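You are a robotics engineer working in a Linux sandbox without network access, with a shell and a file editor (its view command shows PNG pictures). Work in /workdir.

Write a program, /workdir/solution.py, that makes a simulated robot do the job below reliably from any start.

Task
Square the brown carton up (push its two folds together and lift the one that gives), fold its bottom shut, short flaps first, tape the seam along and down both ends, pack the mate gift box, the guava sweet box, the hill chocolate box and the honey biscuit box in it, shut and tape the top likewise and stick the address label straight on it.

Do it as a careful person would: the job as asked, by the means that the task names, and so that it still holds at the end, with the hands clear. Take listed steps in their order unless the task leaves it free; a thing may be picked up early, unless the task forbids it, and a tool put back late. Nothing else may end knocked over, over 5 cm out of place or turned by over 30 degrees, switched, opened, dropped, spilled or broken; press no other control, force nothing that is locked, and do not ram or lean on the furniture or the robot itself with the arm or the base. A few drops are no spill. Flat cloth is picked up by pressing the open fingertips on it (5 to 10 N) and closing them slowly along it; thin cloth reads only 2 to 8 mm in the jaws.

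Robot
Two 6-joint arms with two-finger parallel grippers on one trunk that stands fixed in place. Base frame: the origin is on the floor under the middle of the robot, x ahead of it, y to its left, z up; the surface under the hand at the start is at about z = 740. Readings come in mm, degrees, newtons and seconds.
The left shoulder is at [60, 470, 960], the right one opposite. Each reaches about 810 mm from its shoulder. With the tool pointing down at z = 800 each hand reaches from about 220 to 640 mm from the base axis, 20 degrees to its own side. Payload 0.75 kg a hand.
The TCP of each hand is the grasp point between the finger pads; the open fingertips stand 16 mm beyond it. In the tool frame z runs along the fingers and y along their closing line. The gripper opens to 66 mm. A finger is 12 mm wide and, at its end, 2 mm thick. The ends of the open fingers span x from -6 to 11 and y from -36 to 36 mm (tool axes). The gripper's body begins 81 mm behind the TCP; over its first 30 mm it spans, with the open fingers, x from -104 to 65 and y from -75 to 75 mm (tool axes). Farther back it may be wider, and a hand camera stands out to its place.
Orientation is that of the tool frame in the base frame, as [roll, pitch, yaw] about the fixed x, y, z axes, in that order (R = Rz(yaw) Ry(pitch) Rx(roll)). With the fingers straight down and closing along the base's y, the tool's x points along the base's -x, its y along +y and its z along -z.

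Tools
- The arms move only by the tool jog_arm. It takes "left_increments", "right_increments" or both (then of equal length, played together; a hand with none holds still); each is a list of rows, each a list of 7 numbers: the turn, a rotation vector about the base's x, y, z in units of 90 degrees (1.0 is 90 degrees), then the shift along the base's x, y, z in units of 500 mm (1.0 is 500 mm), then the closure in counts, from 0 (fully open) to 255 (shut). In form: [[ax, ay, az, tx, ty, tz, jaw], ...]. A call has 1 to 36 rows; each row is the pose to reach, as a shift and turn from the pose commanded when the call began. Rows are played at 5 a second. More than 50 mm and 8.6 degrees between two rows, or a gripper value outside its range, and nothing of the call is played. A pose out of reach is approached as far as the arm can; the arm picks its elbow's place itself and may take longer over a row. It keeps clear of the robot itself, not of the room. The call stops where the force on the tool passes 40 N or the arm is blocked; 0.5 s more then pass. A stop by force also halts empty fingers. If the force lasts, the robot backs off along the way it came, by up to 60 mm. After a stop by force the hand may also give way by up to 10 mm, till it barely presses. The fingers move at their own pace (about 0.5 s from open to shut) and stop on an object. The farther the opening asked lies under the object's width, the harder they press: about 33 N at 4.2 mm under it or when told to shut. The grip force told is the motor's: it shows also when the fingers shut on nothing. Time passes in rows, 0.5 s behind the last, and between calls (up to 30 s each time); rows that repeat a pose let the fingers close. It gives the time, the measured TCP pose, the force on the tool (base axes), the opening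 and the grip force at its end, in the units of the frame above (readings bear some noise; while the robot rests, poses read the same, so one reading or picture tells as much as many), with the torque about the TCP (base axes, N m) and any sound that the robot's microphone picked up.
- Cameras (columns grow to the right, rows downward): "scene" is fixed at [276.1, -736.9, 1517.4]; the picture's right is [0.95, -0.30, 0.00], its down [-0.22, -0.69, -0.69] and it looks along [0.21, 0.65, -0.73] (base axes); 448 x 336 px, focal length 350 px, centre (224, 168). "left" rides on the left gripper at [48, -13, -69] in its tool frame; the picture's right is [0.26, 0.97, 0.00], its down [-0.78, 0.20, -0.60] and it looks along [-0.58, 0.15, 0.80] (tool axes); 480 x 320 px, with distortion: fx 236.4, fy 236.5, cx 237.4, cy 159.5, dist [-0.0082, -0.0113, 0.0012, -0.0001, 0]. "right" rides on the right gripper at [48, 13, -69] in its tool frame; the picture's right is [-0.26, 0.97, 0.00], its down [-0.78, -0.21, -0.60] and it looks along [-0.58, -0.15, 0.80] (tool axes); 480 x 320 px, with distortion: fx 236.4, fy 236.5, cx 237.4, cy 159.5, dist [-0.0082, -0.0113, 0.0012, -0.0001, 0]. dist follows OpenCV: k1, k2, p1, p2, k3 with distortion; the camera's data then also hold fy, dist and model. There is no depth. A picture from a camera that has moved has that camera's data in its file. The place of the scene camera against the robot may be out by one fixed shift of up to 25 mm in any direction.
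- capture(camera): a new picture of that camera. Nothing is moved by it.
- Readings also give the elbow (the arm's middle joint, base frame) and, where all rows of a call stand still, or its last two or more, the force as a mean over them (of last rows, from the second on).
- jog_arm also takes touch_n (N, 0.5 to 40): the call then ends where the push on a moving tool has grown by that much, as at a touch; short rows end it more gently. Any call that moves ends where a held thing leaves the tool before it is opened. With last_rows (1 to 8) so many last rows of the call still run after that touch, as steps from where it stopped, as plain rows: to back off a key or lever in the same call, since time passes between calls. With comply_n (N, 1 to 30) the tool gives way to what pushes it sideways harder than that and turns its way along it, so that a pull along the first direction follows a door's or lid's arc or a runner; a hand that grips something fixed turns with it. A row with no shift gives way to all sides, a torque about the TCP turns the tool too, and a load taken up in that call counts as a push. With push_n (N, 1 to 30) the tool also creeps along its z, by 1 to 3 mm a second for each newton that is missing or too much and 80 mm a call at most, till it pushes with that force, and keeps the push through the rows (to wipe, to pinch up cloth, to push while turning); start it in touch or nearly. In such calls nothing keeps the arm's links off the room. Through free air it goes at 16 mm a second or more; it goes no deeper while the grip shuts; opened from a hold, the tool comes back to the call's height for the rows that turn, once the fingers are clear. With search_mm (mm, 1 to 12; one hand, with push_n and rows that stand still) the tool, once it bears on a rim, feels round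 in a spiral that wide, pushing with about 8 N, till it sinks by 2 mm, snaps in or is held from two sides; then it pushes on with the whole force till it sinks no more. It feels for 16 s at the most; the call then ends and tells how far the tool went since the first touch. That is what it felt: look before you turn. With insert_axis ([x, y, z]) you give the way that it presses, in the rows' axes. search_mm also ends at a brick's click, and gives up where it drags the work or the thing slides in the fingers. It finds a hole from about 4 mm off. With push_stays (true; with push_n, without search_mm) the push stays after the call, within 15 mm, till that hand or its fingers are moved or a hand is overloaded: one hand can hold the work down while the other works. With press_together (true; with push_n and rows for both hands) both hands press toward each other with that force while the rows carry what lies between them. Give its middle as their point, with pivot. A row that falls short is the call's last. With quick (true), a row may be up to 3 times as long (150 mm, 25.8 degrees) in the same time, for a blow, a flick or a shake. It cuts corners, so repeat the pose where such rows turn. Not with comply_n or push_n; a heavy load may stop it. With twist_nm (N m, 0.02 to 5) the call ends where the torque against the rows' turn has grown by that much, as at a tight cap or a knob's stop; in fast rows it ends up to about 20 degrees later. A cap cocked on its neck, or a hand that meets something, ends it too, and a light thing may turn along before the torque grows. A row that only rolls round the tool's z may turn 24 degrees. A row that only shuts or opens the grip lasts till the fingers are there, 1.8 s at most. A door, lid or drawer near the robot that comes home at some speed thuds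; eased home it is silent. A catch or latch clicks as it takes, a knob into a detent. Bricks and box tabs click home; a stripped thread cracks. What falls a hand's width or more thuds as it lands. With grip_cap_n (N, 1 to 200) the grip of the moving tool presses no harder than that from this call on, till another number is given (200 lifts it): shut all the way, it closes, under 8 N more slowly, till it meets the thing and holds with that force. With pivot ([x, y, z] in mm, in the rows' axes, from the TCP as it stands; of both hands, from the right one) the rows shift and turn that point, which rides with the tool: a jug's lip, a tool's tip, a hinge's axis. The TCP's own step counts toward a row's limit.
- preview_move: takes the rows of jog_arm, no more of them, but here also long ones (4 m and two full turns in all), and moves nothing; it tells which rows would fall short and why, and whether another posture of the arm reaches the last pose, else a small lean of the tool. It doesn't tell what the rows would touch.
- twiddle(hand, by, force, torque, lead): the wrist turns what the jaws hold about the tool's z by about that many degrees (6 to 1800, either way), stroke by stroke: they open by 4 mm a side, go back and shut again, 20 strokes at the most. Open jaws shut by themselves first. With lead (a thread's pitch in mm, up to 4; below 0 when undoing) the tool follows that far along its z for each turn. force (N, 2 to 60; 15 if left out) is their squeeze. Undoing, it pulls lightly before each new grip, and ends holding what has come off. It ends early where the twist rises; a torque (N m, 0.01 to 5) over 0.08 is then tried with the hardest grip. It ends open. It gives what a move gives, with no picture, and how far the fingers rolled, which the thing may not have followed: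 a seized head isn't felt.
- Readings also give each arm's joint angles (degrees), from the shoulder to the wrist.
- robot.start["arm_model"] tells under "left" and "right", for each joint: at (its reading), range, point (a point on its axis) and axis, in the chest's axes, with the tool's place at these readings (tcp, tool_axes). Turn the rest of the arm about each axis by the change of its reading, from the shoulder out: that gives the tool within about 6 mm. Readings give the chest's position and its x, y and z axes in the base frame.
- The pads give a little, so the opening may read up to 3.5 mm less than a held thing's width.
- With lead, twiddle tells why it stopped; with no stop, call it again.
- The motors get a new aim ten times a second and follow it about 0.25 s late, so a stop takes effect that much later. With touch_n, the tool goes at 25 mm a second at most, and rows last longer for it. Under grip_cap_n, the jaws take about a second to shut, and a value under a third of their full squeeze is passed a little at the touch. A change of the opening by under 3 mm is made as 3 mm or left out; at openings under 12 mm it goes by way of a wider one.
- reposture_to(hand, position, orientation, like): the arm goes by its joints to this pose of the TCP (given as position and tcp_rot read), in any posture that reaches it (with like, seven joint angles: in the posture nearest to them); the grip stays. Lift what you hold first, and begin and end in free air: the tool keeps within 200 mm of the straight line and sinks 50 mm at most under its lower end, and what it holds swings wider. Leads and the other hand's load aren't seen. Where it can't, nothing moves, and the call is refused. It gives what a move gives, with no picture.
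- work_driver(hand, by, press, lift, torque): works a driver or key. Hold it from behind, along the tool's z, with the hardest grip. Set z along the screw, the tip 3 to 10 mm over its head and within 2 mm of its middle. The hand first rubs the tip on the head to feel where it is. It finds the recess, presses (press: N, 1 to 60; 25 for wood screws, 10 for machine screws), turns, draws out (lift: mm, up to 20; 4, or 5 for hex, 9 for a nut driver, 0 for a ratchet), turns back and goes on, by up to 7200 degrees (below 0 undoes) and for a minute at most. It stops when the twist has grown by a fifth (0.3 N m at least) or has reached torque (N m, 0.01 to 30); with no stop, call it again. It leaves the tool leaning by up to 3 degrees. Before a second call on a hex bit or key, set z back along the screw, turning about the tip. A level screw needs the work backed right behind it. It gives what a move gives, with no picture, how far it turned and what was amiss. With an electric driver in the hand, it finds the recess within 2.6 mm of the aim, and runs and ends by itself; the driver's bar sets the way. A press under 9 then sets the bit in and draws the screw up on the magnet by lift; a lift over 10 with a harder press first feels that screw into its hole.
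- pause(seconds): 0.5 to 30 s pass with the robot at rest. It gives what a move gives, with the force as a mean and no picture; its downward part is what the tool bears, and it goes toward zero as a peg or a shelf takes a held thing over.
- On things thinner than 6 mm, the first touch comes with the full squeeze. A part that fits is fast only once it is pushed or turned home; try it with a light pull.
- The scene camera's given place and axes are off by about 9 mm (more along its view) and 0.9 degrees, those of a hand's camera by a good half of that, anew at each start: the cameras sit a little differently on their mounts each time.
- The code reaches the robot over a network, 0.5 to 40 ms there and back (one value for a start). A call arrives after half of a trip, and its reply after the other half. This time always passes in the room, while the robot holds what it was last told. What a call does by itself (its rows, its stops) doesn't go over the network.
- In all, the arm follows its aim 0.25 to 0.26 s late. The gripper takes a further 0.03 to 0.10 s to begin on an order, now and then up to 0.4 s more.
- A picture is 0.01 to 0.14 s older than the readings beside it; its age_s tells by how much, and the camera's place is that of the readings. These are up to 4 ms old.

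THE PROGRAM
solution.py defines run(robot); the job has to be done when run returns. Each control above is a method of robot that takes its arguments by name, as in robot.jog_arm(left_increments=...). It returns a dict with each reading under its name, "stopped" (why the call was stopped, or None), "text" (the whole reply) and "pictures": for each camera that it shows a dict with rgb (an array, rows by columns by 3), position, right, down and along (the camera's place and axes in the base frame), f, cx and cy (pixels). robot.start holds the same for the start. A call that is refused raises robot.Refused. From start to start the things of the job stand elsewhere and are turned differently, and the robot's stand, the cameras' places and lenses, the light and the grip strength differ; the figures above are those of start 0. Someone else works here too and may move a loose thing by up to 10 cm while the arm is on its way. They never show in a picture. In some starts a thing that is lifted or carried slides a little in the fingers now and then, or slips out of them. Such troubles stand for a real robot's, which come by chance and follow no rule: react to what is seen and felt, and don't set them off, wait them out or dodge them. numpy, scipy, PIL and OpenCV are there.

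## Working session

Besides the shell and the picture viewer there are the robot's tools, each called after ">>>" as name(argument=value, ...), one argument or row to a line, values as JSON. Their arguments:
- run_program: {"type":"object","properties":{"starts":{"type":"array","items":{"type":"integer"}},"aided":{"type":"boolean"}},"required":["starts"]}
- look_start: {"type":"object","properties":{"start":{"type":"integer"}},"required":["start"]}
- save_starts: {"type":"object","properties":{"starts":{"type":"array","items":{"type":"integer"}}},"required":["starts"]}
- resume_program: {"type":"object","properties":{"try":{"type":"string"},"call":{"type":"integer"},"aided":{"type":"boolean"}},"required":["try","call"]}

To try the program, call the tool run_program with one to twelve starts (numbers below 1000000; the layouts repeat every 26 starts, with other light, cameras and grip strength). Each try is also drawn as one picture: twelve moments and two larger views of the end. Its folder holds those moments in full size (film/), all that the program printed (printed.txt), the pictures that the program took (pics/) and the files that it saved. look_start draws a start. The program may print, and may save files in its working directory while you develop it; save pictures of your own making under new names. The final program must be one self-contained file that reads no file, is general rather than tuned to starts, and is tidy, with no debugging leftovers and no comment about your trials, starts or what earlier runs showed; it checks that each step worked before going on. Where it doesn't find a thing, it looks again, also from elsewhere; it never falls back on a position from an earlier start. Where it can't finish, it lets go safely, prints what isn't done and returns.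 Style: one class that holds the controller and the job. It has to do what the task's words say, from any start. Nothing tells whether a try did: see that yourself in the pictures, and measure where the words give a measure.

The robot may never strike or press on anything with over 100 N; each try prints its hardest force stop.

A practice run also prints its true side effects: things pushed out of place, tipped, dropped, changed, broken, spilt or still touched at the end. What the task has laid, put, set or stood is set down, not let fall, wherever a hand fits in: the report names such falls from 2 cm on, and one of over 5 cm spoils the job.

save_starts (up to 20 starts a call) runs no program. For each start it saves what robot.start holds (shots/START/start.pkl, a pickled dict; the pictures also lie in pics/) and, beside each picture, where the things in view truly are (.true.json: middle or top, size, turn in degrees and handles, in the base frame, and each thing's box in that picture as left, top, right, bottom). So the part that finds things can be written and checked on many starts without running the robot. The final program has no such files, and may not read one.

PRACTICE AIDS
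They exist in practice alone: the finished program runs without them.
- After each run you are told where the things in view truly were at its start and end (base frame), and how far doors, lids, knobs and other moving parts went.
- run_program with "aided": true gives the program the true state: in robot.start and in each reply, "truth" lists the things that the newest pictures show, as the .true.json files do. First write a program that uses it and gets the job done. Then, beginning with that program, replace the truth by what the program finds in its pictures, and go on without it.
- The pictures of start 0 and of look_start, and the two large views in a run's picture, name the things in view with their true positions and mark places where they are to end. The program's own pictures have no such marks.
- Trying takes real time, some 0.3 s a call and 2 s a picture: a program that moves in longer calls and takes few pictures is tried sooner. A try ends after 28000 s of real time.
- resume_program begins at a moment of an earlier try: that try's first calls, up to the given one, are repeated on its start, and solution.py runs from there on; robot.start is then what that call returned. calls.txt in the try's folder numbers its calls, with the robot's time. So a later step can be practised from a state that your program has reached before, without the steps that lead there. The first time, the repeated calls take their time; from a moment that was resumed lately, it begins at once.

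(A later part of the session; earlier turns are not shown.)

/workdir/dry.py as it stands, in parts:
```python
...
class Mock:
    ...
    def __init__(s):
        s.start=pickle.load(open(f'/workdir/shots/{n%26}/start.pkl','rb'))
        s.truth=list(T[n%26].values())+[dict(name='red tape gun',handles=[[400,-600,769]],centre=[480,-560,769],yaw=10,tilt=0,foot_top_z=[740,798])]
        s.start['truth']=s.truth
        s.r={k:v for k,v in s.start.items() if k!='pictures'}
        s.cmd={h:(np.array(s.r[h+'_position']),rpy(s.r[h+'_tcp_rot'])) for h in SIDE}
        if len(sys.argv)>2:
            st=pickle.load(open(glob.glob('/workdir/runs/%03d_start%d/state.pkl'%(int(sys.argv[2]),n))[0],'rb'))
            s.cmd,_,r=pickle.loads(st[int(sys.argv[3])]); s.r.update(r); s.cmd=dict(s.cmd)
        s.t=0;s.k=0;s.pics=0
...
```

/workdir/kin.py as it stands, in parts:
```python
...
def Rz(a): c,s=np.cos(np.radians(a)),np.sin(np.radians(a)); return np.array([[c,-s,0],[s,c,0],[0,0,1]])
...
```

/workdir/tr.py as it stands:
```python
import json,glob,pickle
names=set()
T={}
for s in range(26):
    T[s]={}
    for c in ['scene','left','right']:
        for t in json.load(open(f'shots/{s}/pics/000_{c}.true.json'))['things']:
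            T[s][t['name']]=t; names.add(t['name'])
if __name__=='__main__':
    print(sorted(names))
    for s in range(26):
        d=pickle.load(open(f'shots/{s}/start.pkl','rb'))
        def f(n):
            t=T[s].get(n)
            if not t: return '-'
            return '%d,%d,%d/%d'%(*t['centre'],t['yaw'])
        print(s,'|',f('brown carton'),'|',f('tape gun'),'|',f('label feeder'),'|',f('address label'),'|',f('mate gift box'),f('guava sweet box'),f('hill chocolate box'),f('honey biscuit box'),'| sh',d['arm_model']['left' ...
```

View /workdir/view/a.png

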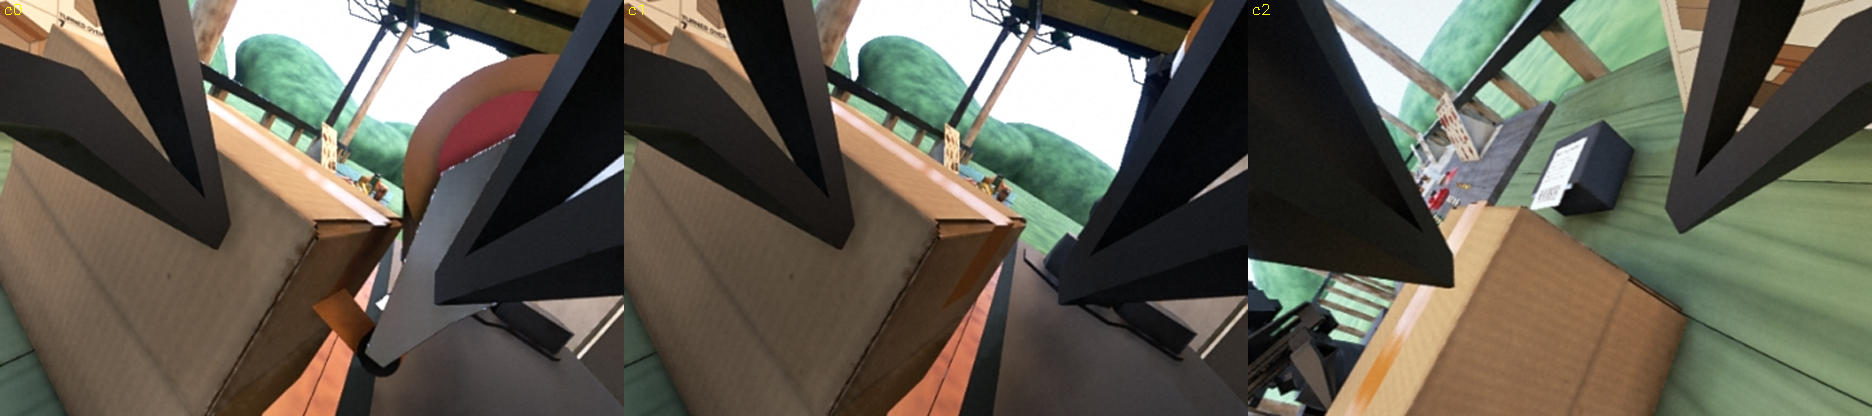

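```bash
cd /workdir && sed -n '104,120p' runs/052_start13/calls.txt | tr '\n' ';'; echo; for r in 041 042 043 047; do echo == $r; grep -E "^#[0-9]+ [^ ].* (front|back) " runs/${r}_start13/printed.txt | while read a rest; do k=${a#\#}; t=$(grep "^$k " runs/${r}_start13/calls.txt | cut -d' ' -f2); echo "$t $a $rest" | cut -c1-150; done; done; cat runs/042_start13/solution.py
```

```text
104 146.6 s jog_arm;105 146.6 s capture;106 150.2 s pause;107 151.2 s jog_arm;108 151.2 s capture;109 152.2 s jog_arm;110 156.0 s jog_arm;111 156.0 s capture;112 157.2 s jog_arm;113 158.2 s jog_arm;114 158.2 s capture;115 159.3 s jog_arm;116 160.4 s jog_arm;117 160.4 s capture;118 161.7 s jog_arm;119 163.1 s jog_arm;120 163.1 s capture;
== 041
74.7 #63 sq front [286.0, -60.0, 877.0] -91.0 90 bbf -1 bw 89 fbf 0 lbf 2 ltf -0 lw 91 rbf -0 rtf -0 rw 91
77.4 #67 24 front [289.0, -56.0, 877.0] -93.0 90 bbf -1 btf 0 bw 93 fbf 0 lbf 20 ltf -0 lw 87 rbf 18 rw 87
80.8 #71 60 front [298.0, -59.0, 876.0] -93.0 90 bbf -2 btf 8 bw 94 fbf -1 lbf 47 ltf -0 lw 86 rbf 52 rw 86
83.7 #74 90 front [299.0, -61.0, 876.0] -93.0 90 bbf -2 bw 92 fbf -1 lbf 87 ltf -0 lw 88 rbf 89 rtf -0 rw 88
== 042
83.0 #74 90 front [280.0, -60.0, 876.0] -94.0 90 bbf -2 btf -1 bw 92 fbf -2 lbf 96 ltf -0 lw 88 rbf 91 rw 88
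85.2 #77 114 front [285.0, -61.0, 876.0] -94.0 90 bbf -2 bw 92 fbf -2 ftf 1 lbf 116 ltf -0 lw 88 rbf 109 rtf -0
87.8 #80 132 front [288.0, -60.0, 876.0] -94.0 90 bbf 0 btf 4 bw 93 fbf -2 lbf 128 ltf -0 lw 87 rbf 120 rtf -0
89.9 #82 up front [287.0, -58.0, 876.0] -95.0 90 bbf 0 bw 92 fbf -1 lbf 70 ltf -0 lw 88 rbf 65 rtf -0 rw 88
== 043
94.7 #85 in front [287.0, -58.0, 876.0] -95.0 90 bbf 0 btf 2 bw 92 fbf -1 ftf 0 lbf 70 ltf -0 lw 88 rbf 65 rw 88
97.2 #89 14 front [285.0, -61.0, 876.0] -97.0 89 bbf 4 btf 1 bw 91 fbf 5 ftf 0 lbf 70 lw 89 rbf 65 rtf -0 rw 89
99.8 #92 34 front [285.0, -70.0, 876.0] -98.0 89 bbf 5 btf 1 bw 90 fbf 6 ftf 1 lbf 70 lw 90 rbf 66 rw 90
102.5 #95 60 front [281.0, -81.0, 876.0] -96.0 90 bbf 6 btf 2 bw 90 fbf 5 ftf 2 lbf 70 ltf -0 lw 90 rbf 66 rw 90
== 047
118.3 #82 held front [287.0, -60.0, 876.0] -94.0 90 bbf 0 btf 4 bw 93 fbf -1 lbf 128 ltf -0 lw 87 rbf 122 rtf -0 rw 87
119.8 #84 after 30 s front [285.0, -62.0, 876.0] -95.0 90 bbf 0 bw 92 fbf -1 lbf 77 ltf -0 lw 88 rbf 74 rtf -0 rw 88
130.3 #86 10 s later front [285.0, -62.0, 876.0] -95.0 90 bbf 0 bw 92 fbf -1 lbf 77 ltf -0 lw 88 rbf 74 rtf -0 rw 88
131.9 #88 down front [287.0, -62.0, 876.0] -95.0 90 bbf 0 btf 2 bw 92 fbf -1 lbf 128 ltf -0 lw 88 rbf 122 rtf -0 rw 88
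133.4 #90 up front [280.0, -63.0, 876.0] -96.0 90 bbf 0 bw 92 fbf -1 lbf 77 ltf -0 lw 88 rbf 74 rtf -0 rw 88
134.9 #92 down front [282.0, -63.0, 876.0] -96.0 90 bbf 0 btf 1 bw 92 fbf -1 lbf 128 ltf -0 lw 88 rbf 122 rtf -0 rw 88
136.5 #94 up front [275.0, -62.0, 876.0] -96.0 90 bbf 0 bw 92 fbf -1 lbf 77 ltf -0 lw 88 rbf 74 rtf -0 rw 88
138.0 #96 down front [278.0, -62.0, 876.0] -96.0 90 bbf 0 btf 1 bw 92 fbf -1 lbf 129 ltf -0 lw 88 rbf 122 rtf -0 rw 88
139.5 #98 up front [271.0, -61.0, 876.0] -97.0 90 bbf 0 bw 92 fbf -1 lbf 77 ltf -0 lw 88 rbf 74 rtf -0 rw 88
141.1 #100 down front [274.0, -61.0, 876.0] -97.0 90 bbf 0 btf 1 bw 92 fbf -1 lbf 129 ltf -0 lw 88 rbf 122 rtf -0 rw 88
142.6 #102 deep front [270.0, -60.0, 876.0] -96.0 90 bbf 1 btf -2 bw 92 fbf -1 lbf 138 ltf -0 lw 88 rbf 134 rtf -0 rw 88
144.3 #104 deep front [266.0, -59.0, 876.0] -96.0 90 bbf 2 btf -4 bw 93 fbf -1 lbf 134 ltf -0 lw 87 rbf 130 rtf -0 rw 87
146.5 #107 up front [269.0, -61.0, 876.0] -96.0 90 bbf 1 bw 92 fbf -1 lbf 80 ltf -0 lw 88 rbf 87 rtf -0 rw 88
import sys; sys.path.insert(0,'/workdir')
from dev import *
def wipe(h,c,l,n,a,w=66,r=66,dz=0,tau=0,back=0,dn=15):
    """outer fingertip on a short flap; w: opening"""
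    out=-SIDE[h]*np.cross(Z,n); a,tau=np.radians([a,tau]); f=Z*np.cos(a)-out*np.sin(a); nn=out*np.cos(a)+Z*np.sin(a)
    z=-Z*np.cos(tau)-out*np.sin(tau); z=z*np.cos(0.17)+n*np.sin(0.17); R=frame(z,x=-n); y=R[:,1]*np.sign(R[:,1]@out)
    return (c+Z*(923+dz)-SIDE[h]*122*l+dn*n+r*f+2*nn-w/2*y-R@A(0,0,16+back),R,255*(1-w/66) if w>4 else 255)
def run(robot):
    d=Dev(robot,(41,71))
    c,l,n=A(371.2,-67.5,0),Rz(-1)@Y,Rz(-18)@X
    n=Rz(2)@np.cross(l,Z)
    off={h:d.c(h)-wipe(h,c,l,n,60,40,tau=12)[0] for h in SIDE}
    for k,seq in enumerate([((75,36),(90,32)),((102,30),(114,30)),((124,30),(132,30))]):
        off=d.follow({h:[wipe(h,c,l,n,a,w,tau=min((a-30)/2,30),r=66-max(0,a-90)/4) for a,w in seq] for h in SIDE},off,log=True); d.state('%d'%seq[-1][0],pic='a%d'%(k+3))
        if not off: break
    d.both(*[[wipe(h,c,l,n,100,30,dz=30,tau=30),wipe(h,c,l,n,100,30,dz=125,tau=35)] for h in SIDE],step=25,quiet=True); d.state('up',pic='a7')
```

```bash
cd /workdir && python3 - <<'EOF'
import json,glob,re,numpy as np,cv2
from tr import T
from kin import *
S=0.55
def tile(s):
    im=np.full((int(700*S),int(1200*S)//2*2//1,3),255,np.uint8)[:, :int(1150*S)].copy()
    P=lambda p:(int((450-p[1])*S),int((800-p[0])*S))
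    def rect(c,yaw,a,b,col):
        R=Rz(yaw)[:2,:2]; pts=np.array([P(np.array(c[:2])+R@v) for v in ((a[0],b[0]),(a[1],b[0]),(a[1],b[1]),(a[0],b[1]))]); cv2.polylines(im,[pts],1,col,2)
    t=T[s]
    for x in range(200,800,100): cv2.line(im,P((x,450)),P((x,-700)),(225,225,225))
    for y in range(-600,450,100): cv2.line(im,P((100,y)),P((800,y)),(225,225,225) if y else (150,150,150))
    c=t.get('brown carton')
    if c: rect(c['centre'],c['yaw'],(-120,290),(-136,136),(40,100,160))
    for n,col in (('mate gift box',(0,150,0)),('guava sweet box',(0,0,220)),('hill chocolate box',(150,0,120)),('honey biscuit box',(0,200,230)),('label feeder',(120,40,0)),('address label',(100,100,100)),('red tape gun',(0,0,255))):
        b=t.get(n)
        if b: rect(b['centre'],b['yaw'],(-b['size'][0]/2,b['size'][0]/2),(-b['size'][1]/2,b['size'][1]/2),col)
    cv2.putText(im,str(s),(5,25),0,0.9,(0,0,0),2)
    return cv2.resize(im,None,fx=0.62,fy=0.62,interpolation=cv2.INTER_AREA)
ims=[tile(s) for s in range(26)]; ims+=[ims[0]*0+255]*4
cv2.imwrite('view/a.png',np.vstack([np.hstack(ims[k:k+5]) for k in range(0,30,5)]))
for s in range(26):
    f=T[s].get('label feeder'); print(s,f and (f['centre'][:2],f['yaw']),end='; ')
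EOF
```

```text
0 ([616.0, 80.0], -90.0); 1 None; 2 ([640.0, -33.0], -74.0); 3 None; 4 None; 5 ([663.0, 125.0], -60.0); 6 None; 7 None; 8 None; 9 ([575.0, 112.0], -85.0); 10 ([602.0, 81.0], -71.0); 11 None; 12 ([681.0, 161.0], -88.0); 13 ([638.0, 121.0], -76.0); 14 ([646.0, 111.0], -74.0); 15 None; 16 ([516.0, 180.0], -90.0); 17 None; 18 ([566.0, 80.0], -90.0); 19 ([616.0, -40.0], -120.0); 20 ([655.0, 132.0], -98.0); 21 None; 22 None; 23 ([639.0, 110.0], -106.0); 24 ([633.0, 129.0], -91.0); 25 ([564.0, 155.0], -76.0); 
```

View /workdir/view/a.png

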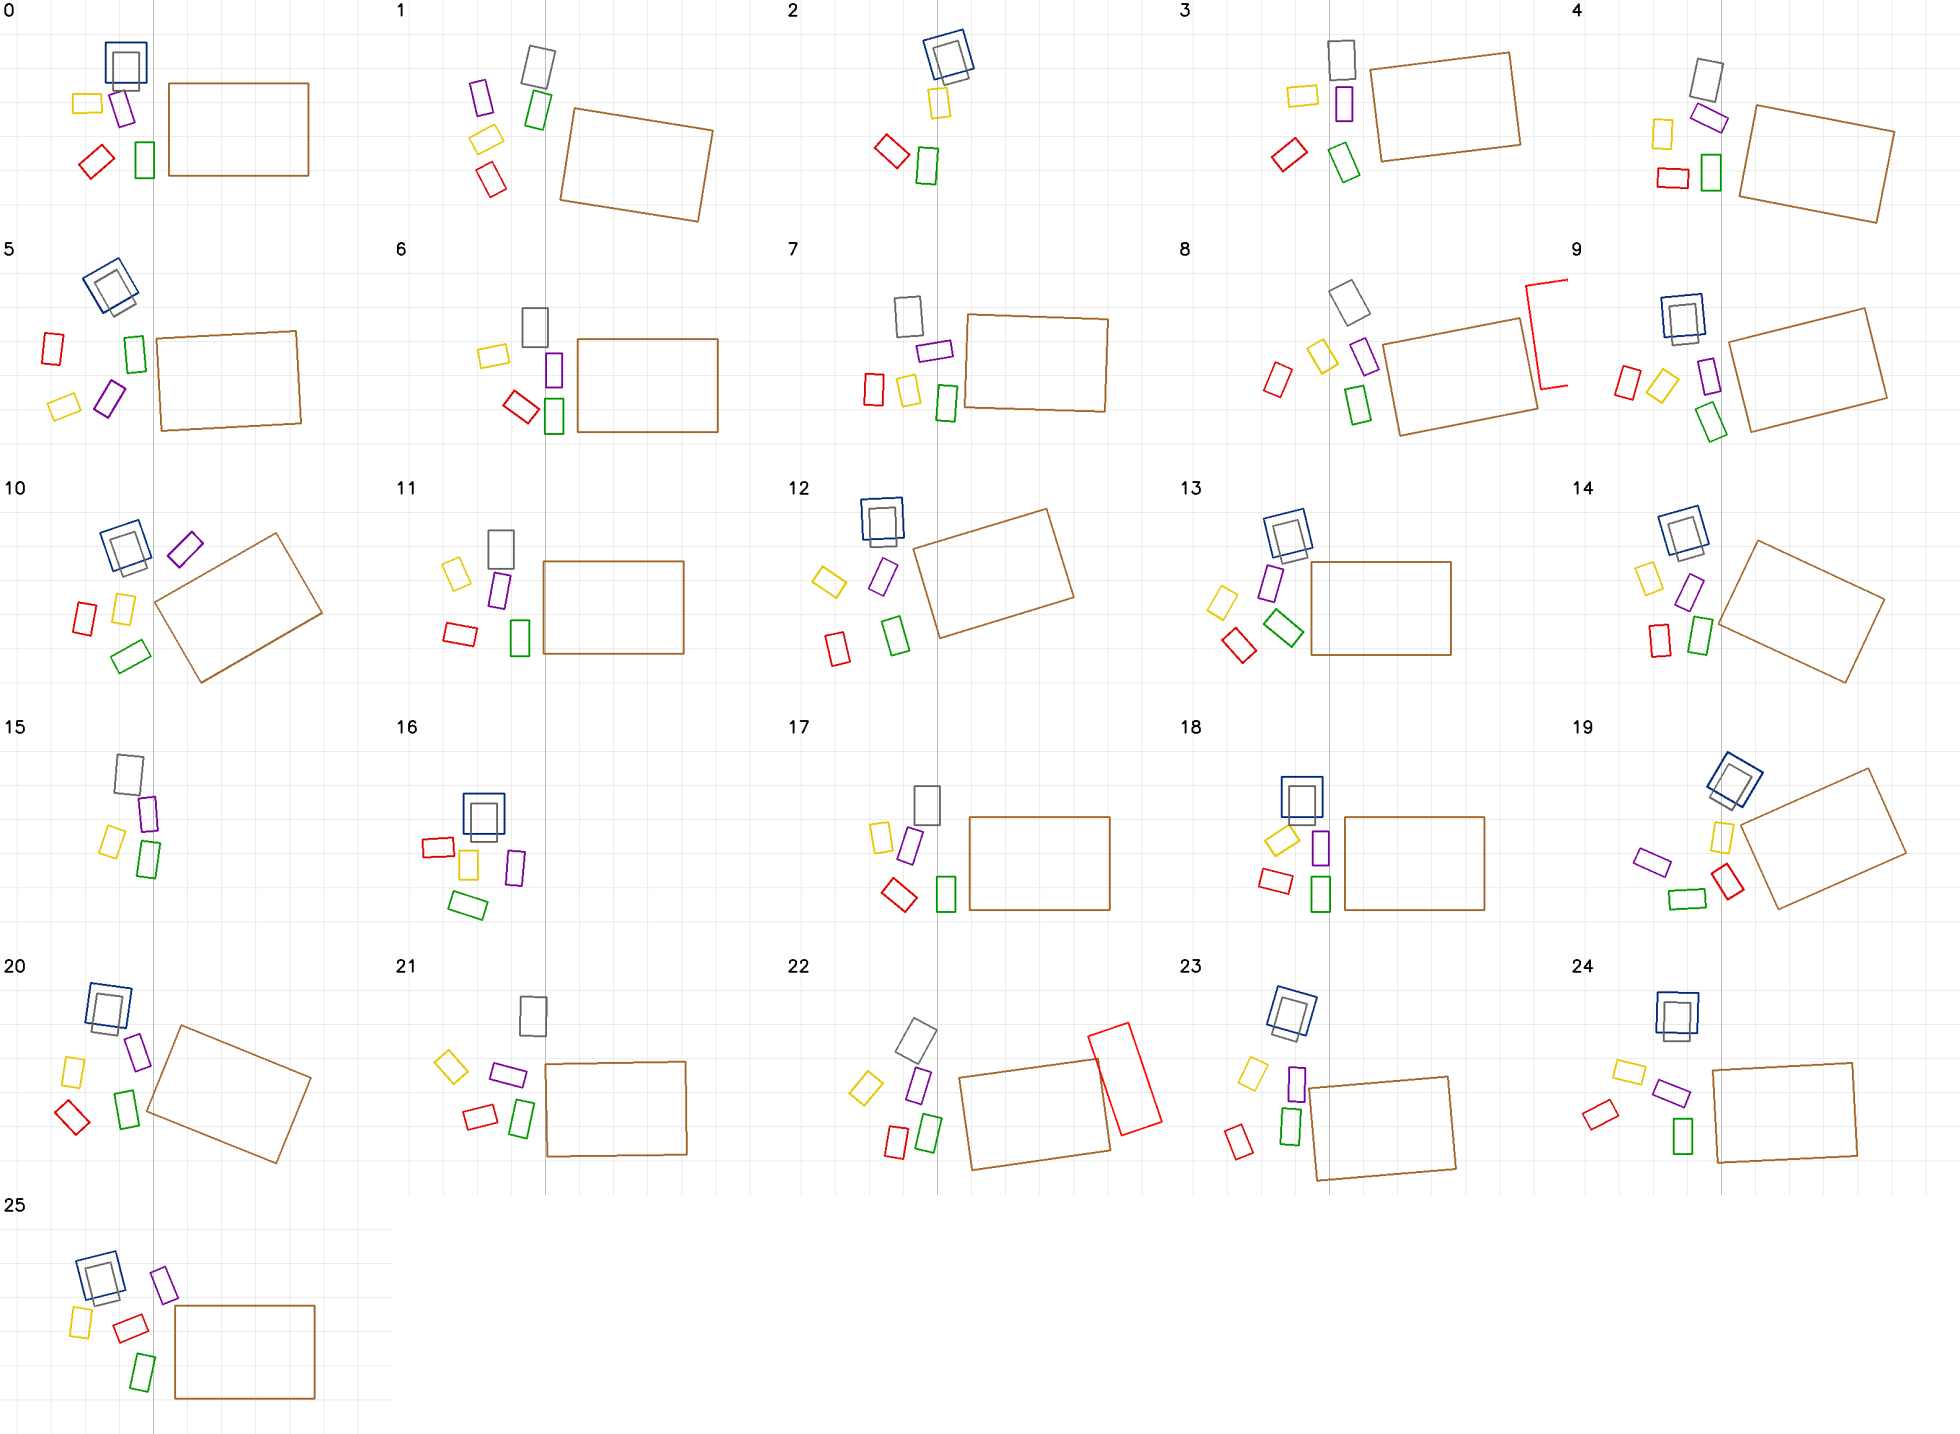

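```bash
cd /workdir; ls; cat kin.py; cat dev.py
```

```text
__pycache__
cam.py
dev.py
dry.py
fric.py
kin.py
mont.py
pics
runs
shots
solution.py
start0
tr.py
view
vw.py
import numpy as np
from scipy.spatial.transform import Rotation as Rot
A=lambda *v: np.array(v,float)
X,Y,Z=np.eye(3)
SIDE={'left':-1,'right':1}
LO=A(-175,-104,33,-175,-105,-175); HI=A(175,70,178,175,126,175)
def rpy(a): return Rot.from_euler('xyz',a,degrees=True).as_matrix()
def torpy(R): return Rot.from_matrix(R).as_euler('xyz',degrees=True)
def rv(v): return Rot.from_rotvec(np.radians(np.asarray(v,float))).as_matrix()
def logr(R): return np.degrees(Rot.from_matrix(R).as_rotvec())
def Rx(a): c,s=np.cos(np.radians(a)),np.sin(np.radians(a)); return np.array([[1,0,0],[0,c,-s],[0,s,c]])
def Ry(a): c,s=np.cos(np.radians(a)),np.sin(np.radians(a)); return np.array([[c,0,s],[0,1,0],[-s,0,c]])
def Rz(a): c,s=np.cos(np.radians(a)),np.sin(np.radians(a)); return np.array([[c,-s,0],[s,c,0],[0,0,1]])
def unit(v):
    v=np.asarray(v,float); return v/np.linalg.norm(v)
def frame(z,y=None,x=None):
    z=unit(z)
    if y is None: y=np.cross(z,np.asarray(x,float))
    y=np.asarray(y,float); y=unit(y-z*(y@z)); return np.column_stack([np.cross(y,z),y,z])
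def wrap(a): return (a+180)%360-180
L1=np.hypot(300,60); OFF=np.degrees(np.arctan2(60,300)); L2=300.; L3=199.7
def shoulder(h): return A(60,-470*SIDE[h],960)
def fk(h,q,full=False):
    s=SIDE[h]; B=Rz(s*q[0]); E=shoulder(h)+B@Ry(q[1]+OFF)@Z*L1
    F=B@Ry(q[1]+q[2]); W=E+F@Z*L2
    R=F@Rz(s*q[3])@Ry(q[4])@Rz(s*q[5]); p=W+R@Z*L3
    return (p,R,E,W) if full else (p,R)
def ik(h,p,R,flip=False):
    s=SIDE[h]; W=np.asarray(p,float)-R@Z*L3-shoulder(h)
    az=np.degrees(np.arctan2(W[1],W[0])); r=np.hypot(W[0],W[1]); d=np.linalg.norm(W)
    c=(d*d-L1*L1-L2*L2)/(2*L1*L2)
    if abs(c)>1: return None
    bend=np.arccos(c); a=np.degrees(np.arctan2(r,W[2])-np.arctan2(L2*np.sin(bend),L1+L2*np.cos(bend)))
    q2=a-OFF; q3=np.degrees(bend)+OFF
    M=(Rz(az)@Ry(q2+q3)).T@R
    q5=np.degrees(np.arccos(np.clip(M[2,2],-1,1))); q4=np.degrees(np.arctan2(M[1,2],M[0,2])); q6=np.degrees(np.arctan2(M[2,1],-M[2,0]))
    if flip: q4,q5,q6=wrap(q4+180),-q5,wrap(q6+180)
    return A(s*az,q2,q3,s*q4,q5,s*q6)
def margin(q): return -99 if q is None else min((q-LO).min(),(HI-q).min())
if __name__=='__main__':
    import pickle
    for s in (0,5,9):
      d=pickle.load(open(f'shots/{s}/start.pkl','rb'))
      for h in SIDE:
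        q=np.delete(d[h+'_joint angles'],2); p,R=fk(h,q)
        print(np.round(p-d[h+'_position'],1),np.round(logr(R@rpy(d[h+'_tcp_rot']).T),2),np.round(ik(h,d[h+'_position'],rpy(d[h+'_tcp_rot']))-q,2))
import re, glob, os, sys, time, pickle, json
import numpy as np, cv2
from kin import *
np.set_printoptions(precision=1,suppress=True,linewidth=200)
class Dev:
    def __init__(s,robot,src=None):
        s.robot=robot; s.r=robot.start; s.n=0; s.loose=True
        s.truth={}
        if src:
            st=pickle.load(open(glob.glob('/workdir/runs/%03d_start%d/state.pkl'%(src[0],startno()))[0],'rb'))
            s.hist={k:v for k,v in st.items() if k<=src[1]}
            s.n=src[1]; s.cmd,s.jaw,s.r=pickle.loads(st[src[1]])
        else:
            s.hist={}
            s.cmd={h:s.pose(h) for h in SIDE}; s.jaw={h:0 for h in SIDE}
        s.note(robot.start)
    def note(s,r):
        for t in r.get('truth',[]) or []: s.truth[t['name']]=t
    def save(s):
        s.hist[s.n]=pickle.dumps((s.cmd,s.jaw,{k:v for k,v in s.r.items() if k not in('pictures','truth','text')}))
        pickle.dump(s.hist,open('state.pkl','wb'))
    def call(s,name,**kw):
        r=getattr(s.robot,name)(**kw); s.n+=1; s.note(r)
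        if 'left_position' in r: s.r=r
        s.save()
        return r
    def pose(s,h): return np.array(s.r[h+'_position'],float),rpy(s.r[h+'_tcp_rot'])
    def q(s,h): return np.delete(s.r[h+'_joint angles'],2)
    def show(s,h,tag=''):
        p,R=s.pose(h); c,C=s.cmd[h]
        print('#%d %s %s p'%(s.n,tag,h[0]),p,'e',p-c,logr(R@C.T),'F',np.array(s.r.get(h+'_mean force',s.r[h+'_force'])),'w',s.r[h+'_grip_width'],'q',np.round(s.q(h)).astype(int))
    def cap(s,cam,name=None):
        r=s.call('capture',camera=cam); P=r['pictures'][cam]; s.last=r
        if name: cv2.imwrite(name+'.png',P['rgb'][...,::-1])
        return P
    def play(s,rows,quiet=False,**kw):
        """rows: {hand:[(p,R,jaw)]} absolute commanded poses"""
        n=max(len(v) for v in rows.values())
        rows={h:list(v)+[v[-1]]*(n-len(v)) for h,v in rows.items()}
        for a in range(0,n,36):
            args={}; c0=dict(s.cmd)
            for h,v in rows.items():
                c,C=s.cmd[h]
                args[h+'_increments']=[[*map(float,logr(R@C.T)/90),*map(float,(p-c)/500),float(j)] for p,R,j in v[a:a+36]]
            r=s.call('jog_arm',**args,**kw)
            for h,v in rows.items():
                p,R,j=v[a:a+36][-1]; s.cmd[h]=(p,R); s.jaw[h]=j
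            if r['stopped']:
                if not(quiet and 'as was asked' in r['stopped']): print('  STOP',r['stopped'].replace("the commanded pose now lies on the row's line, as far along as the tool got",'~').replace('the force on the tool changed by as much as was asked','touch'))
                for h,v in rows.items():
                    P=np.array([c0[h][0]]+[w[0] for w in v[a:a+36]]); Rs=[c0[h][1]]+[w[1] for w in v[a:a+36]]
                    m=re.search(r'row (\d+)',r['stopped']); k=int(m.group(1)) if m else len(P)-1
                    k=min(k,len(P)-1); u=P[k]-P[k-1]; p=s.pose(h)[0]
                    if "row's line" in r['stopped']:
                        s.cmd[h]=(P[k-1]+u*((p-P[k-1])@u/max(u@u,1e-6)),Rs[k])
                    else: s.cmd[h]=s.pose(h)
            extra=[l for l in r['text'].split('\n') if not l.startswith(('left_','right_','chest','time_s','left joints','right joints','stopped in'))]
            extra=[l for l in extra if not l.startswith('stops so far')]
            if extra: print('  ',extra)
            if any('out of reach' in l for l in extra) and not getattr(s,'lax',0): raise RuntimeError('out of reach')
            s.save()
            if r['stopped'] and 'held thing left' in r['stopped'] and s.loose:
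                k=int(re.search(r'row (\d+)',r['stopped']).group(1)); rest={h:v[min(a+k-1,n-1):] for h,v in rows.items()}
                m=max(len(s.seg((*s.cmd[h],0),v[0],20,6)) for h,v in rest.items())
                return s.play({h:s.seg((*s.cmd[h],0),v[0],n=m)+v[1:] for h,v in rest.items()},quiet,**kw)
            if r['stopped']: break
        if not quiet:
            for h in rows: s.show(h)
        return r
    def seg(s,a,b,step=40,turn=8,n=None):
        (p,R,j),(p2,R2,j2)=a,b
        w=logr(R2@R.T)
        if n is None: n=max(1,int(np.ceil(max(np.linalg.norm(p2-p)/step,np.linalg.norm(w)/turn))))
        return [(p+(p2-p)*k/n,rv(w*k/n)@R,j2) for k in range(1,n+1)]
    def path(s,h,way,step=40,turn=8):
        a=(*s.cmd[h],s.jaw[h]); out=[]
        for w in way:
            w=list(w)+[None]*(3-len(w)) if isinstance(w,tuple) else [w,None,None]
            b=tuple(a[i] if w[i] is None else (np.asarray(w[i],float) if i<2 else w[i]) for i in range(3))
            out+=s.seg(a,b,step,turn); a=b
        return out
    def go(s,h,*way,step=40,turn=8,hold=0,**kw):
        rows=s.path(h,way,step,turn); rows+=[rows[-1]]*hold
        return s.play({h:rows},**kw)
    def jpath(s,h,p,R,jaw=None,flip=False):
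        q0=s.q(h); q0i=ik(h,*s.cmd[h],flip=q0[4]<0)
        if q0i is not None and np.abs(q0i-q0).max()<30: q0=q0i
        q1=ik(h,p,R,flip)
        if margin(q1)<0: print('  UNREACHABLE',h,p,q1)
        j=s.jaw[h] if jaw is None else jaw
        for n in range(1,200):
            P=[fk(h,q0+(q1-q0)*k/n) for k in range(0,n+1)]
            if all(np.linalg.norm(a[0]-b[0])<48 and np.linalg.norm(logr(a[1]@b[1].T))<8.3 for a,b in zip(P,P[1:])): break
        return s.seg((*s.cmd[h],j),(*P[1],j),48,8.3)+[(a,b,j) for a,b in P[2:]]
    def jgo(s,h,p,R,jaw=None,flip=False,hold=0,**kw):
        rows=s.jpath(h,np.asarray(p,float),R,jaw,flip); rows+=[rows[-1]]*hold
        return s.play({h:rows},**kw)
    def repost(s,h,p,R,jaw=None,flip=False):
        q=ik(h,p,R,flip)
        r=s.call('reposture_to',hand=h,position=[float(v) for v in p],orientation=[float(v) for v in torpy(R)],like=[float(v) for v in np.insert(q,2,0)])
        s.cmd[h]=(np.asarray(p,float),R); s.save()
        if r['stopped']: print('  STOP',r['stopped'])
        s.show(h,'repost')
    def grip(s,h,j,n=3,**kw):
        return s.play({h:[(*s.cmd[h],j)]*n},**kw)
    def lookpose(s,h,eye,at,up=None,tilt=18,roll=0):
        """tool pose whose camera is at eye and sees 'at' tilt degrees off the tool's z"""
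        d=unit(np.asarray(at,float)-eye)
        if up is None: up=shoulder(h)-eye; up[2]=-400
        R=frame(d,x=up)@Rz(roll)@Ry(tilt)
        return np.asarray(eye,float)-R@A(48,13*SIDE[h],-69),R
    def carton(s):
        out=[]
        for n,t in sorted(s.truth.items()):
            if 'now' in t: out.append('%s %.0f'%(''.join(w[0] for w in n.split()[2:]),t['now']))
        c=s.truth.get('brown carton',{})
        print('  carton',c.get('centre'),'yaw',c.get('yaw'),'tilt',c.get('tilt'),' '.join(out))

    def both(s,L,Rr,step=40,turn=8,hold=0,**kw):
        """L, Rr: lists of waypoints of equal length"""
        rows={'left':[],'right':[]}; a={h:(*s.cmd[h],s.jaw[h]) for h in rows}
        for wl,wr in zip(L,Rr):
            b={}
            for h,w in (('left',wl),('right',wr)):
                w=list(w)+[None]*(3-len(w)) if isinstance(w,tuple) else [w,None,None]
                b[h]=tuple(a[h][i] if w[i] is None else (np.asarray(w[i],float) if i<2 else w[i]) for i in range(3))
            n=max(len(s.seg(a[h],b[h],step,turn)) for h in rows)
            for h in rows: rows[h]+=s.seg(a[h],b[h],n=n)
            a=b
        for h in rows: rows[h]+=[rows[h][-1]]*hold
        return s.play(rows,**kw)
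    def c(s,h): return s.cmd[h][0]
    def tip(s,h,t): p,R=s.pose(h); return p+R@t
    def settle(s,goals,tol=1.0,n=5,rot=True):
        """goals {h:(p,R)}: corrects the command till the reading is at the goal"""
        for k in range(n):
            rows={}; bad=False
            for h,(p,R) in goals.items():
                m,M=s.pose(h); c,C=s.cmd[h]; e=p-m; w=logr(R@M.T)*rot
                bad|=np.linalg.norm(e)>tol
                rows[h]=s.seg((c,C,s.jaw[h]),(c+e,rv(w)@C,s.jaw[h]))
            if not bad: return
            s.play(rows,quiet=True)
    def follow(s,ways,off=None,gain=0.7,cap=45,fmax=32,step=8,turn=5,log=False):
        """ways {h:[(p,R,jaw)]}: one call a waypoint, the command led by the lag that was read"""
        off=off or {h:np.zeros(3) for h in ways}
        for k in range(len(next(iter(ways.values())))):
            b={h:(v[k][0]+off[h],v[k][1],v[k][2] if len(v[k])>2 else s.jaw[h]) for h,v in ways.items()}
            n=max(len(s.seg((*s.cmd[h],0),b[h],step,turn)) for h in b)
            r=s.play({h:s.seg((*s.cmd[h],s.jaw[h]),b[h],n=n) for h in b},quiet=True)
            for h,v in ways.items():
                e=v[k][0]-s.pose(h)[0]; o=off[h]+gain*e; off[h]=o*min(1,cap/np.linalg.norm(o+1e-9))
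                if log: print('   #%d'%s.n,h[0],'miss',-e,'off',off[h],'F',s.F(h))
            if r['stopped'] or max(np.linalg.norm(s.F(h)) for h in ways)>fmax: print('   follow ended'); return None
        return off
    def touch(s,h,u,dist=40,n=5):
        u=unit(u); p0=s.pose(h)[0]
        for k in range(6):
            a=s.pose(h)[0]; rest=dist-(a-p0)@u
            r=s.go(h,s.c(h)+u*max(rest,12),step=5,touch_n=n,quiet=True)
            if not r['stopped']: return False
            if k and (s.pose(h)[0]-a)@u<1.5: return True
    def ang(s,n): 
        t=s.truth.get('brown carton '+n); return t['now'] if t else float('nan')
    def state(s,tag='',cam='scene',pic=None):
        s.truth={}; s.cap(cam,pic); out=[]
        for n,t in sorted(s.truth.items()):
            if 'now' in t: out.append('%s %.0f'%(''.join(w[0] for w in n.split()[2:]),t['now']))
        c=s.truth.get('brown carton') or s.truth.get('brown carton back wall') or {}
        print('#%d'%s.n,tag,'front' if 'brown carton' in s.truth else 'back',c.get('centre'),c.get('yaw'),c.get('tilt'),' '.join(out))
    def F(s,h): return np.array(s.r.get(h+'_mean force',s.r[h+'_force']))
def startno(): return int(os.getcwd().split('start')[-1])
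def gunR(e,t=-X):
    e=np.radians(e); gx=-(np.cos(e)*t+np.sin(e)*Z); gy=-np.sin(e)*t+np.cos(e)*Z
    return np.column_stack([gx,gy,np.cross(gx,gy)])
FL=np.diag([-1.,1,-1])
def gunpose(P,e,t=-X,gx=-52,beta=0):
    G=gunR(e,t); return np.asarray(P,float)-G@A(141.5-gx,-33.5,0),G@Ry(-beta)@FL
def wallpose(h,C,G,phi,gap,ds=35,tau=30,da=0,cam=1):
    """both fingertips across an end wall; G=(axis bottom->top, long to the left, front->back)"""
    a,l,n=G.T; sg=-SIDE[h]; phi,tau=np.radians([phi,tau])
    w=n*np.sin(phi)-l*np.cos(phi); o=sg*(l*np.sin(phi)+n*np.cos(phi))
    z=-o*np.cos(tau)+a*np.sin(tau); R=frame(z,x=cam*a)
    return C+sg*(118+gap)*l+2*o+ds*w+da*a-R@A(0,0,16),R
def flappose(H,out,a,gam,r=64,dl=0,back=0,cam=1):
    """pinch of a standing flap with hinge middle H, outward normal out, folded inward by a;
    the hand leans by gam toward Z x out, its camera to that side (cam=1) or the other"""
    out=unit(out); l=np.cross(Z,out); a,g=np.radians([a,gam]); f=Z*np.cos(a)-out*np.sin(a)
    z=-f*np.cos(g)-l*np.sin(g)
    return H+r*f+dl*l-back*z,frame(z,x=cam*l)
def standing(d):
    """centre, long axis (right->left), cross direction (front->back) of the standing carton from the truth"""
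    P={}
    for k in ('left','right','front','back'):
        t=d.truth.get('brown carton' if k=='front' else 'brown carton %s wall'%k)
        if t: P[k]=A(*t['centre'][:2],0); continue
        for e in ('bottom','top'):
            t=d.truth.get('brown carton %s %s flap'%(k,e))
            if t: P[k]=A(*t['pivot'][:2],0)
    c=np.mean([(P[a]+P[b])/2 for a,b in (('left','right'),('front','back')) if a in P and b in P],0)
    l=unit(P['left']-c if 'left' in P else c-P['right']); w=unit(P['back']-c if 'back' in P else c-P['front'])
    return c,l,w
def wipe(H,out,side,a,w=66,r=66,tau=0,gam=0,back=0,dz=0,ds=0,x=None):
    """outer pad on a flap (hinge middle H) folded by a; hand leans outward by tau, toward side by gam"""
    a,tau,gam=np.radians([a,tau,gam]); f=Z*np.cos(a)-out*np.sin(a); nn=out*np.cos(a)+Z*np.sin(a)
    z=(-Z*np.cos(gam)-side*np.sin(gam))*np.cos(tau)-out*np.sin(tau)
    R=frame(z,x=-side*np.cos(gam)+Z*np.sin(gam) if x is None else x); y=R[:,1]*np.sign(R[:,1]@out)
    return (H+Z*dz+ds*side+r*f+2*nn-w/2*y-R@A(0,0,16+back),R,255*(1-w/66) if w>4 else 255)
def corner(H,o,s,rho,w,dz=0,ds=0,do=0,gam=55,skew=12,d=44):
    """the jaws round the end of a long flap (hinge middle H, outward o), the inner finger on the short flap at end s"""
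    g=np.radians(gam); R=frame(-s*np.sin(g)-Z*np.cos(g),x=-Z)
    R=rv(np.cross(o,Z)*rho)@rv(np.cross(s,o)*skew)@R
    sg=np.sign(R[:,1]@(rv(np.cross(o,Z)*rho)@o))
    Q=H+(122+ds)*s+(do-3)*o+Z*(dz-2+(2+0.5*(d-ds))*np.sin(np.radians(rho)))
    return Q-R@A(6+0.325*d,-sg*w/2,16-d),R,255*(1-w/66)
def pliers(H,o,s,rho,w,u=45,dz=0,ds=0,gam=55,d=28):
    """as corner, but rolling about the inner finger's back, which rests on the rim u from the long wall"""
    g=np.radians(gam); R=frame(-s*np.sin(g)-Z*np.cos(g),x=-Z); T=rv(np.cross(o,Z)*rho)
    R=T@rv(np.cross(s,o)*(10+rho/8))@R; sg=np.sign(R[:,1]@(T@o))
    return H+(122+ds)*s-u*o+Z*(dz-2)-R@A(6+0.325*d,-sg*(w/2+2+0.46*d),16-d),R,255*(1-w/66)

def gunstate(d,tag=''):
    g=d.truth.get('red tape gun')
    if not g or 'handles' not in g: print('  no gun',g); return
    p,R=d.pose('right'); c=A(*g['centre']); gy=R[:,1]*-np.sign(R[:,0]@(c-p)); gx=unit(c-A(*g['handles'][0])-17*gy); gy=unit(gy-gx*(gx@gy))
    G=np.column_stack([gx,gy,np.cross(gx,gy)]); P=c+G@A(141.5,-50.5,0)
    print('  ',tag,'roller',P,'in tool',R.T@(P-p),'tcp in gun',G.T@(p-c),'beta %.0f'%np.degrees(np.arcsin(gx@R[:,2])),[k for k in d.truth if 'tape' in k and 'gun' not in k])
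    return P
```

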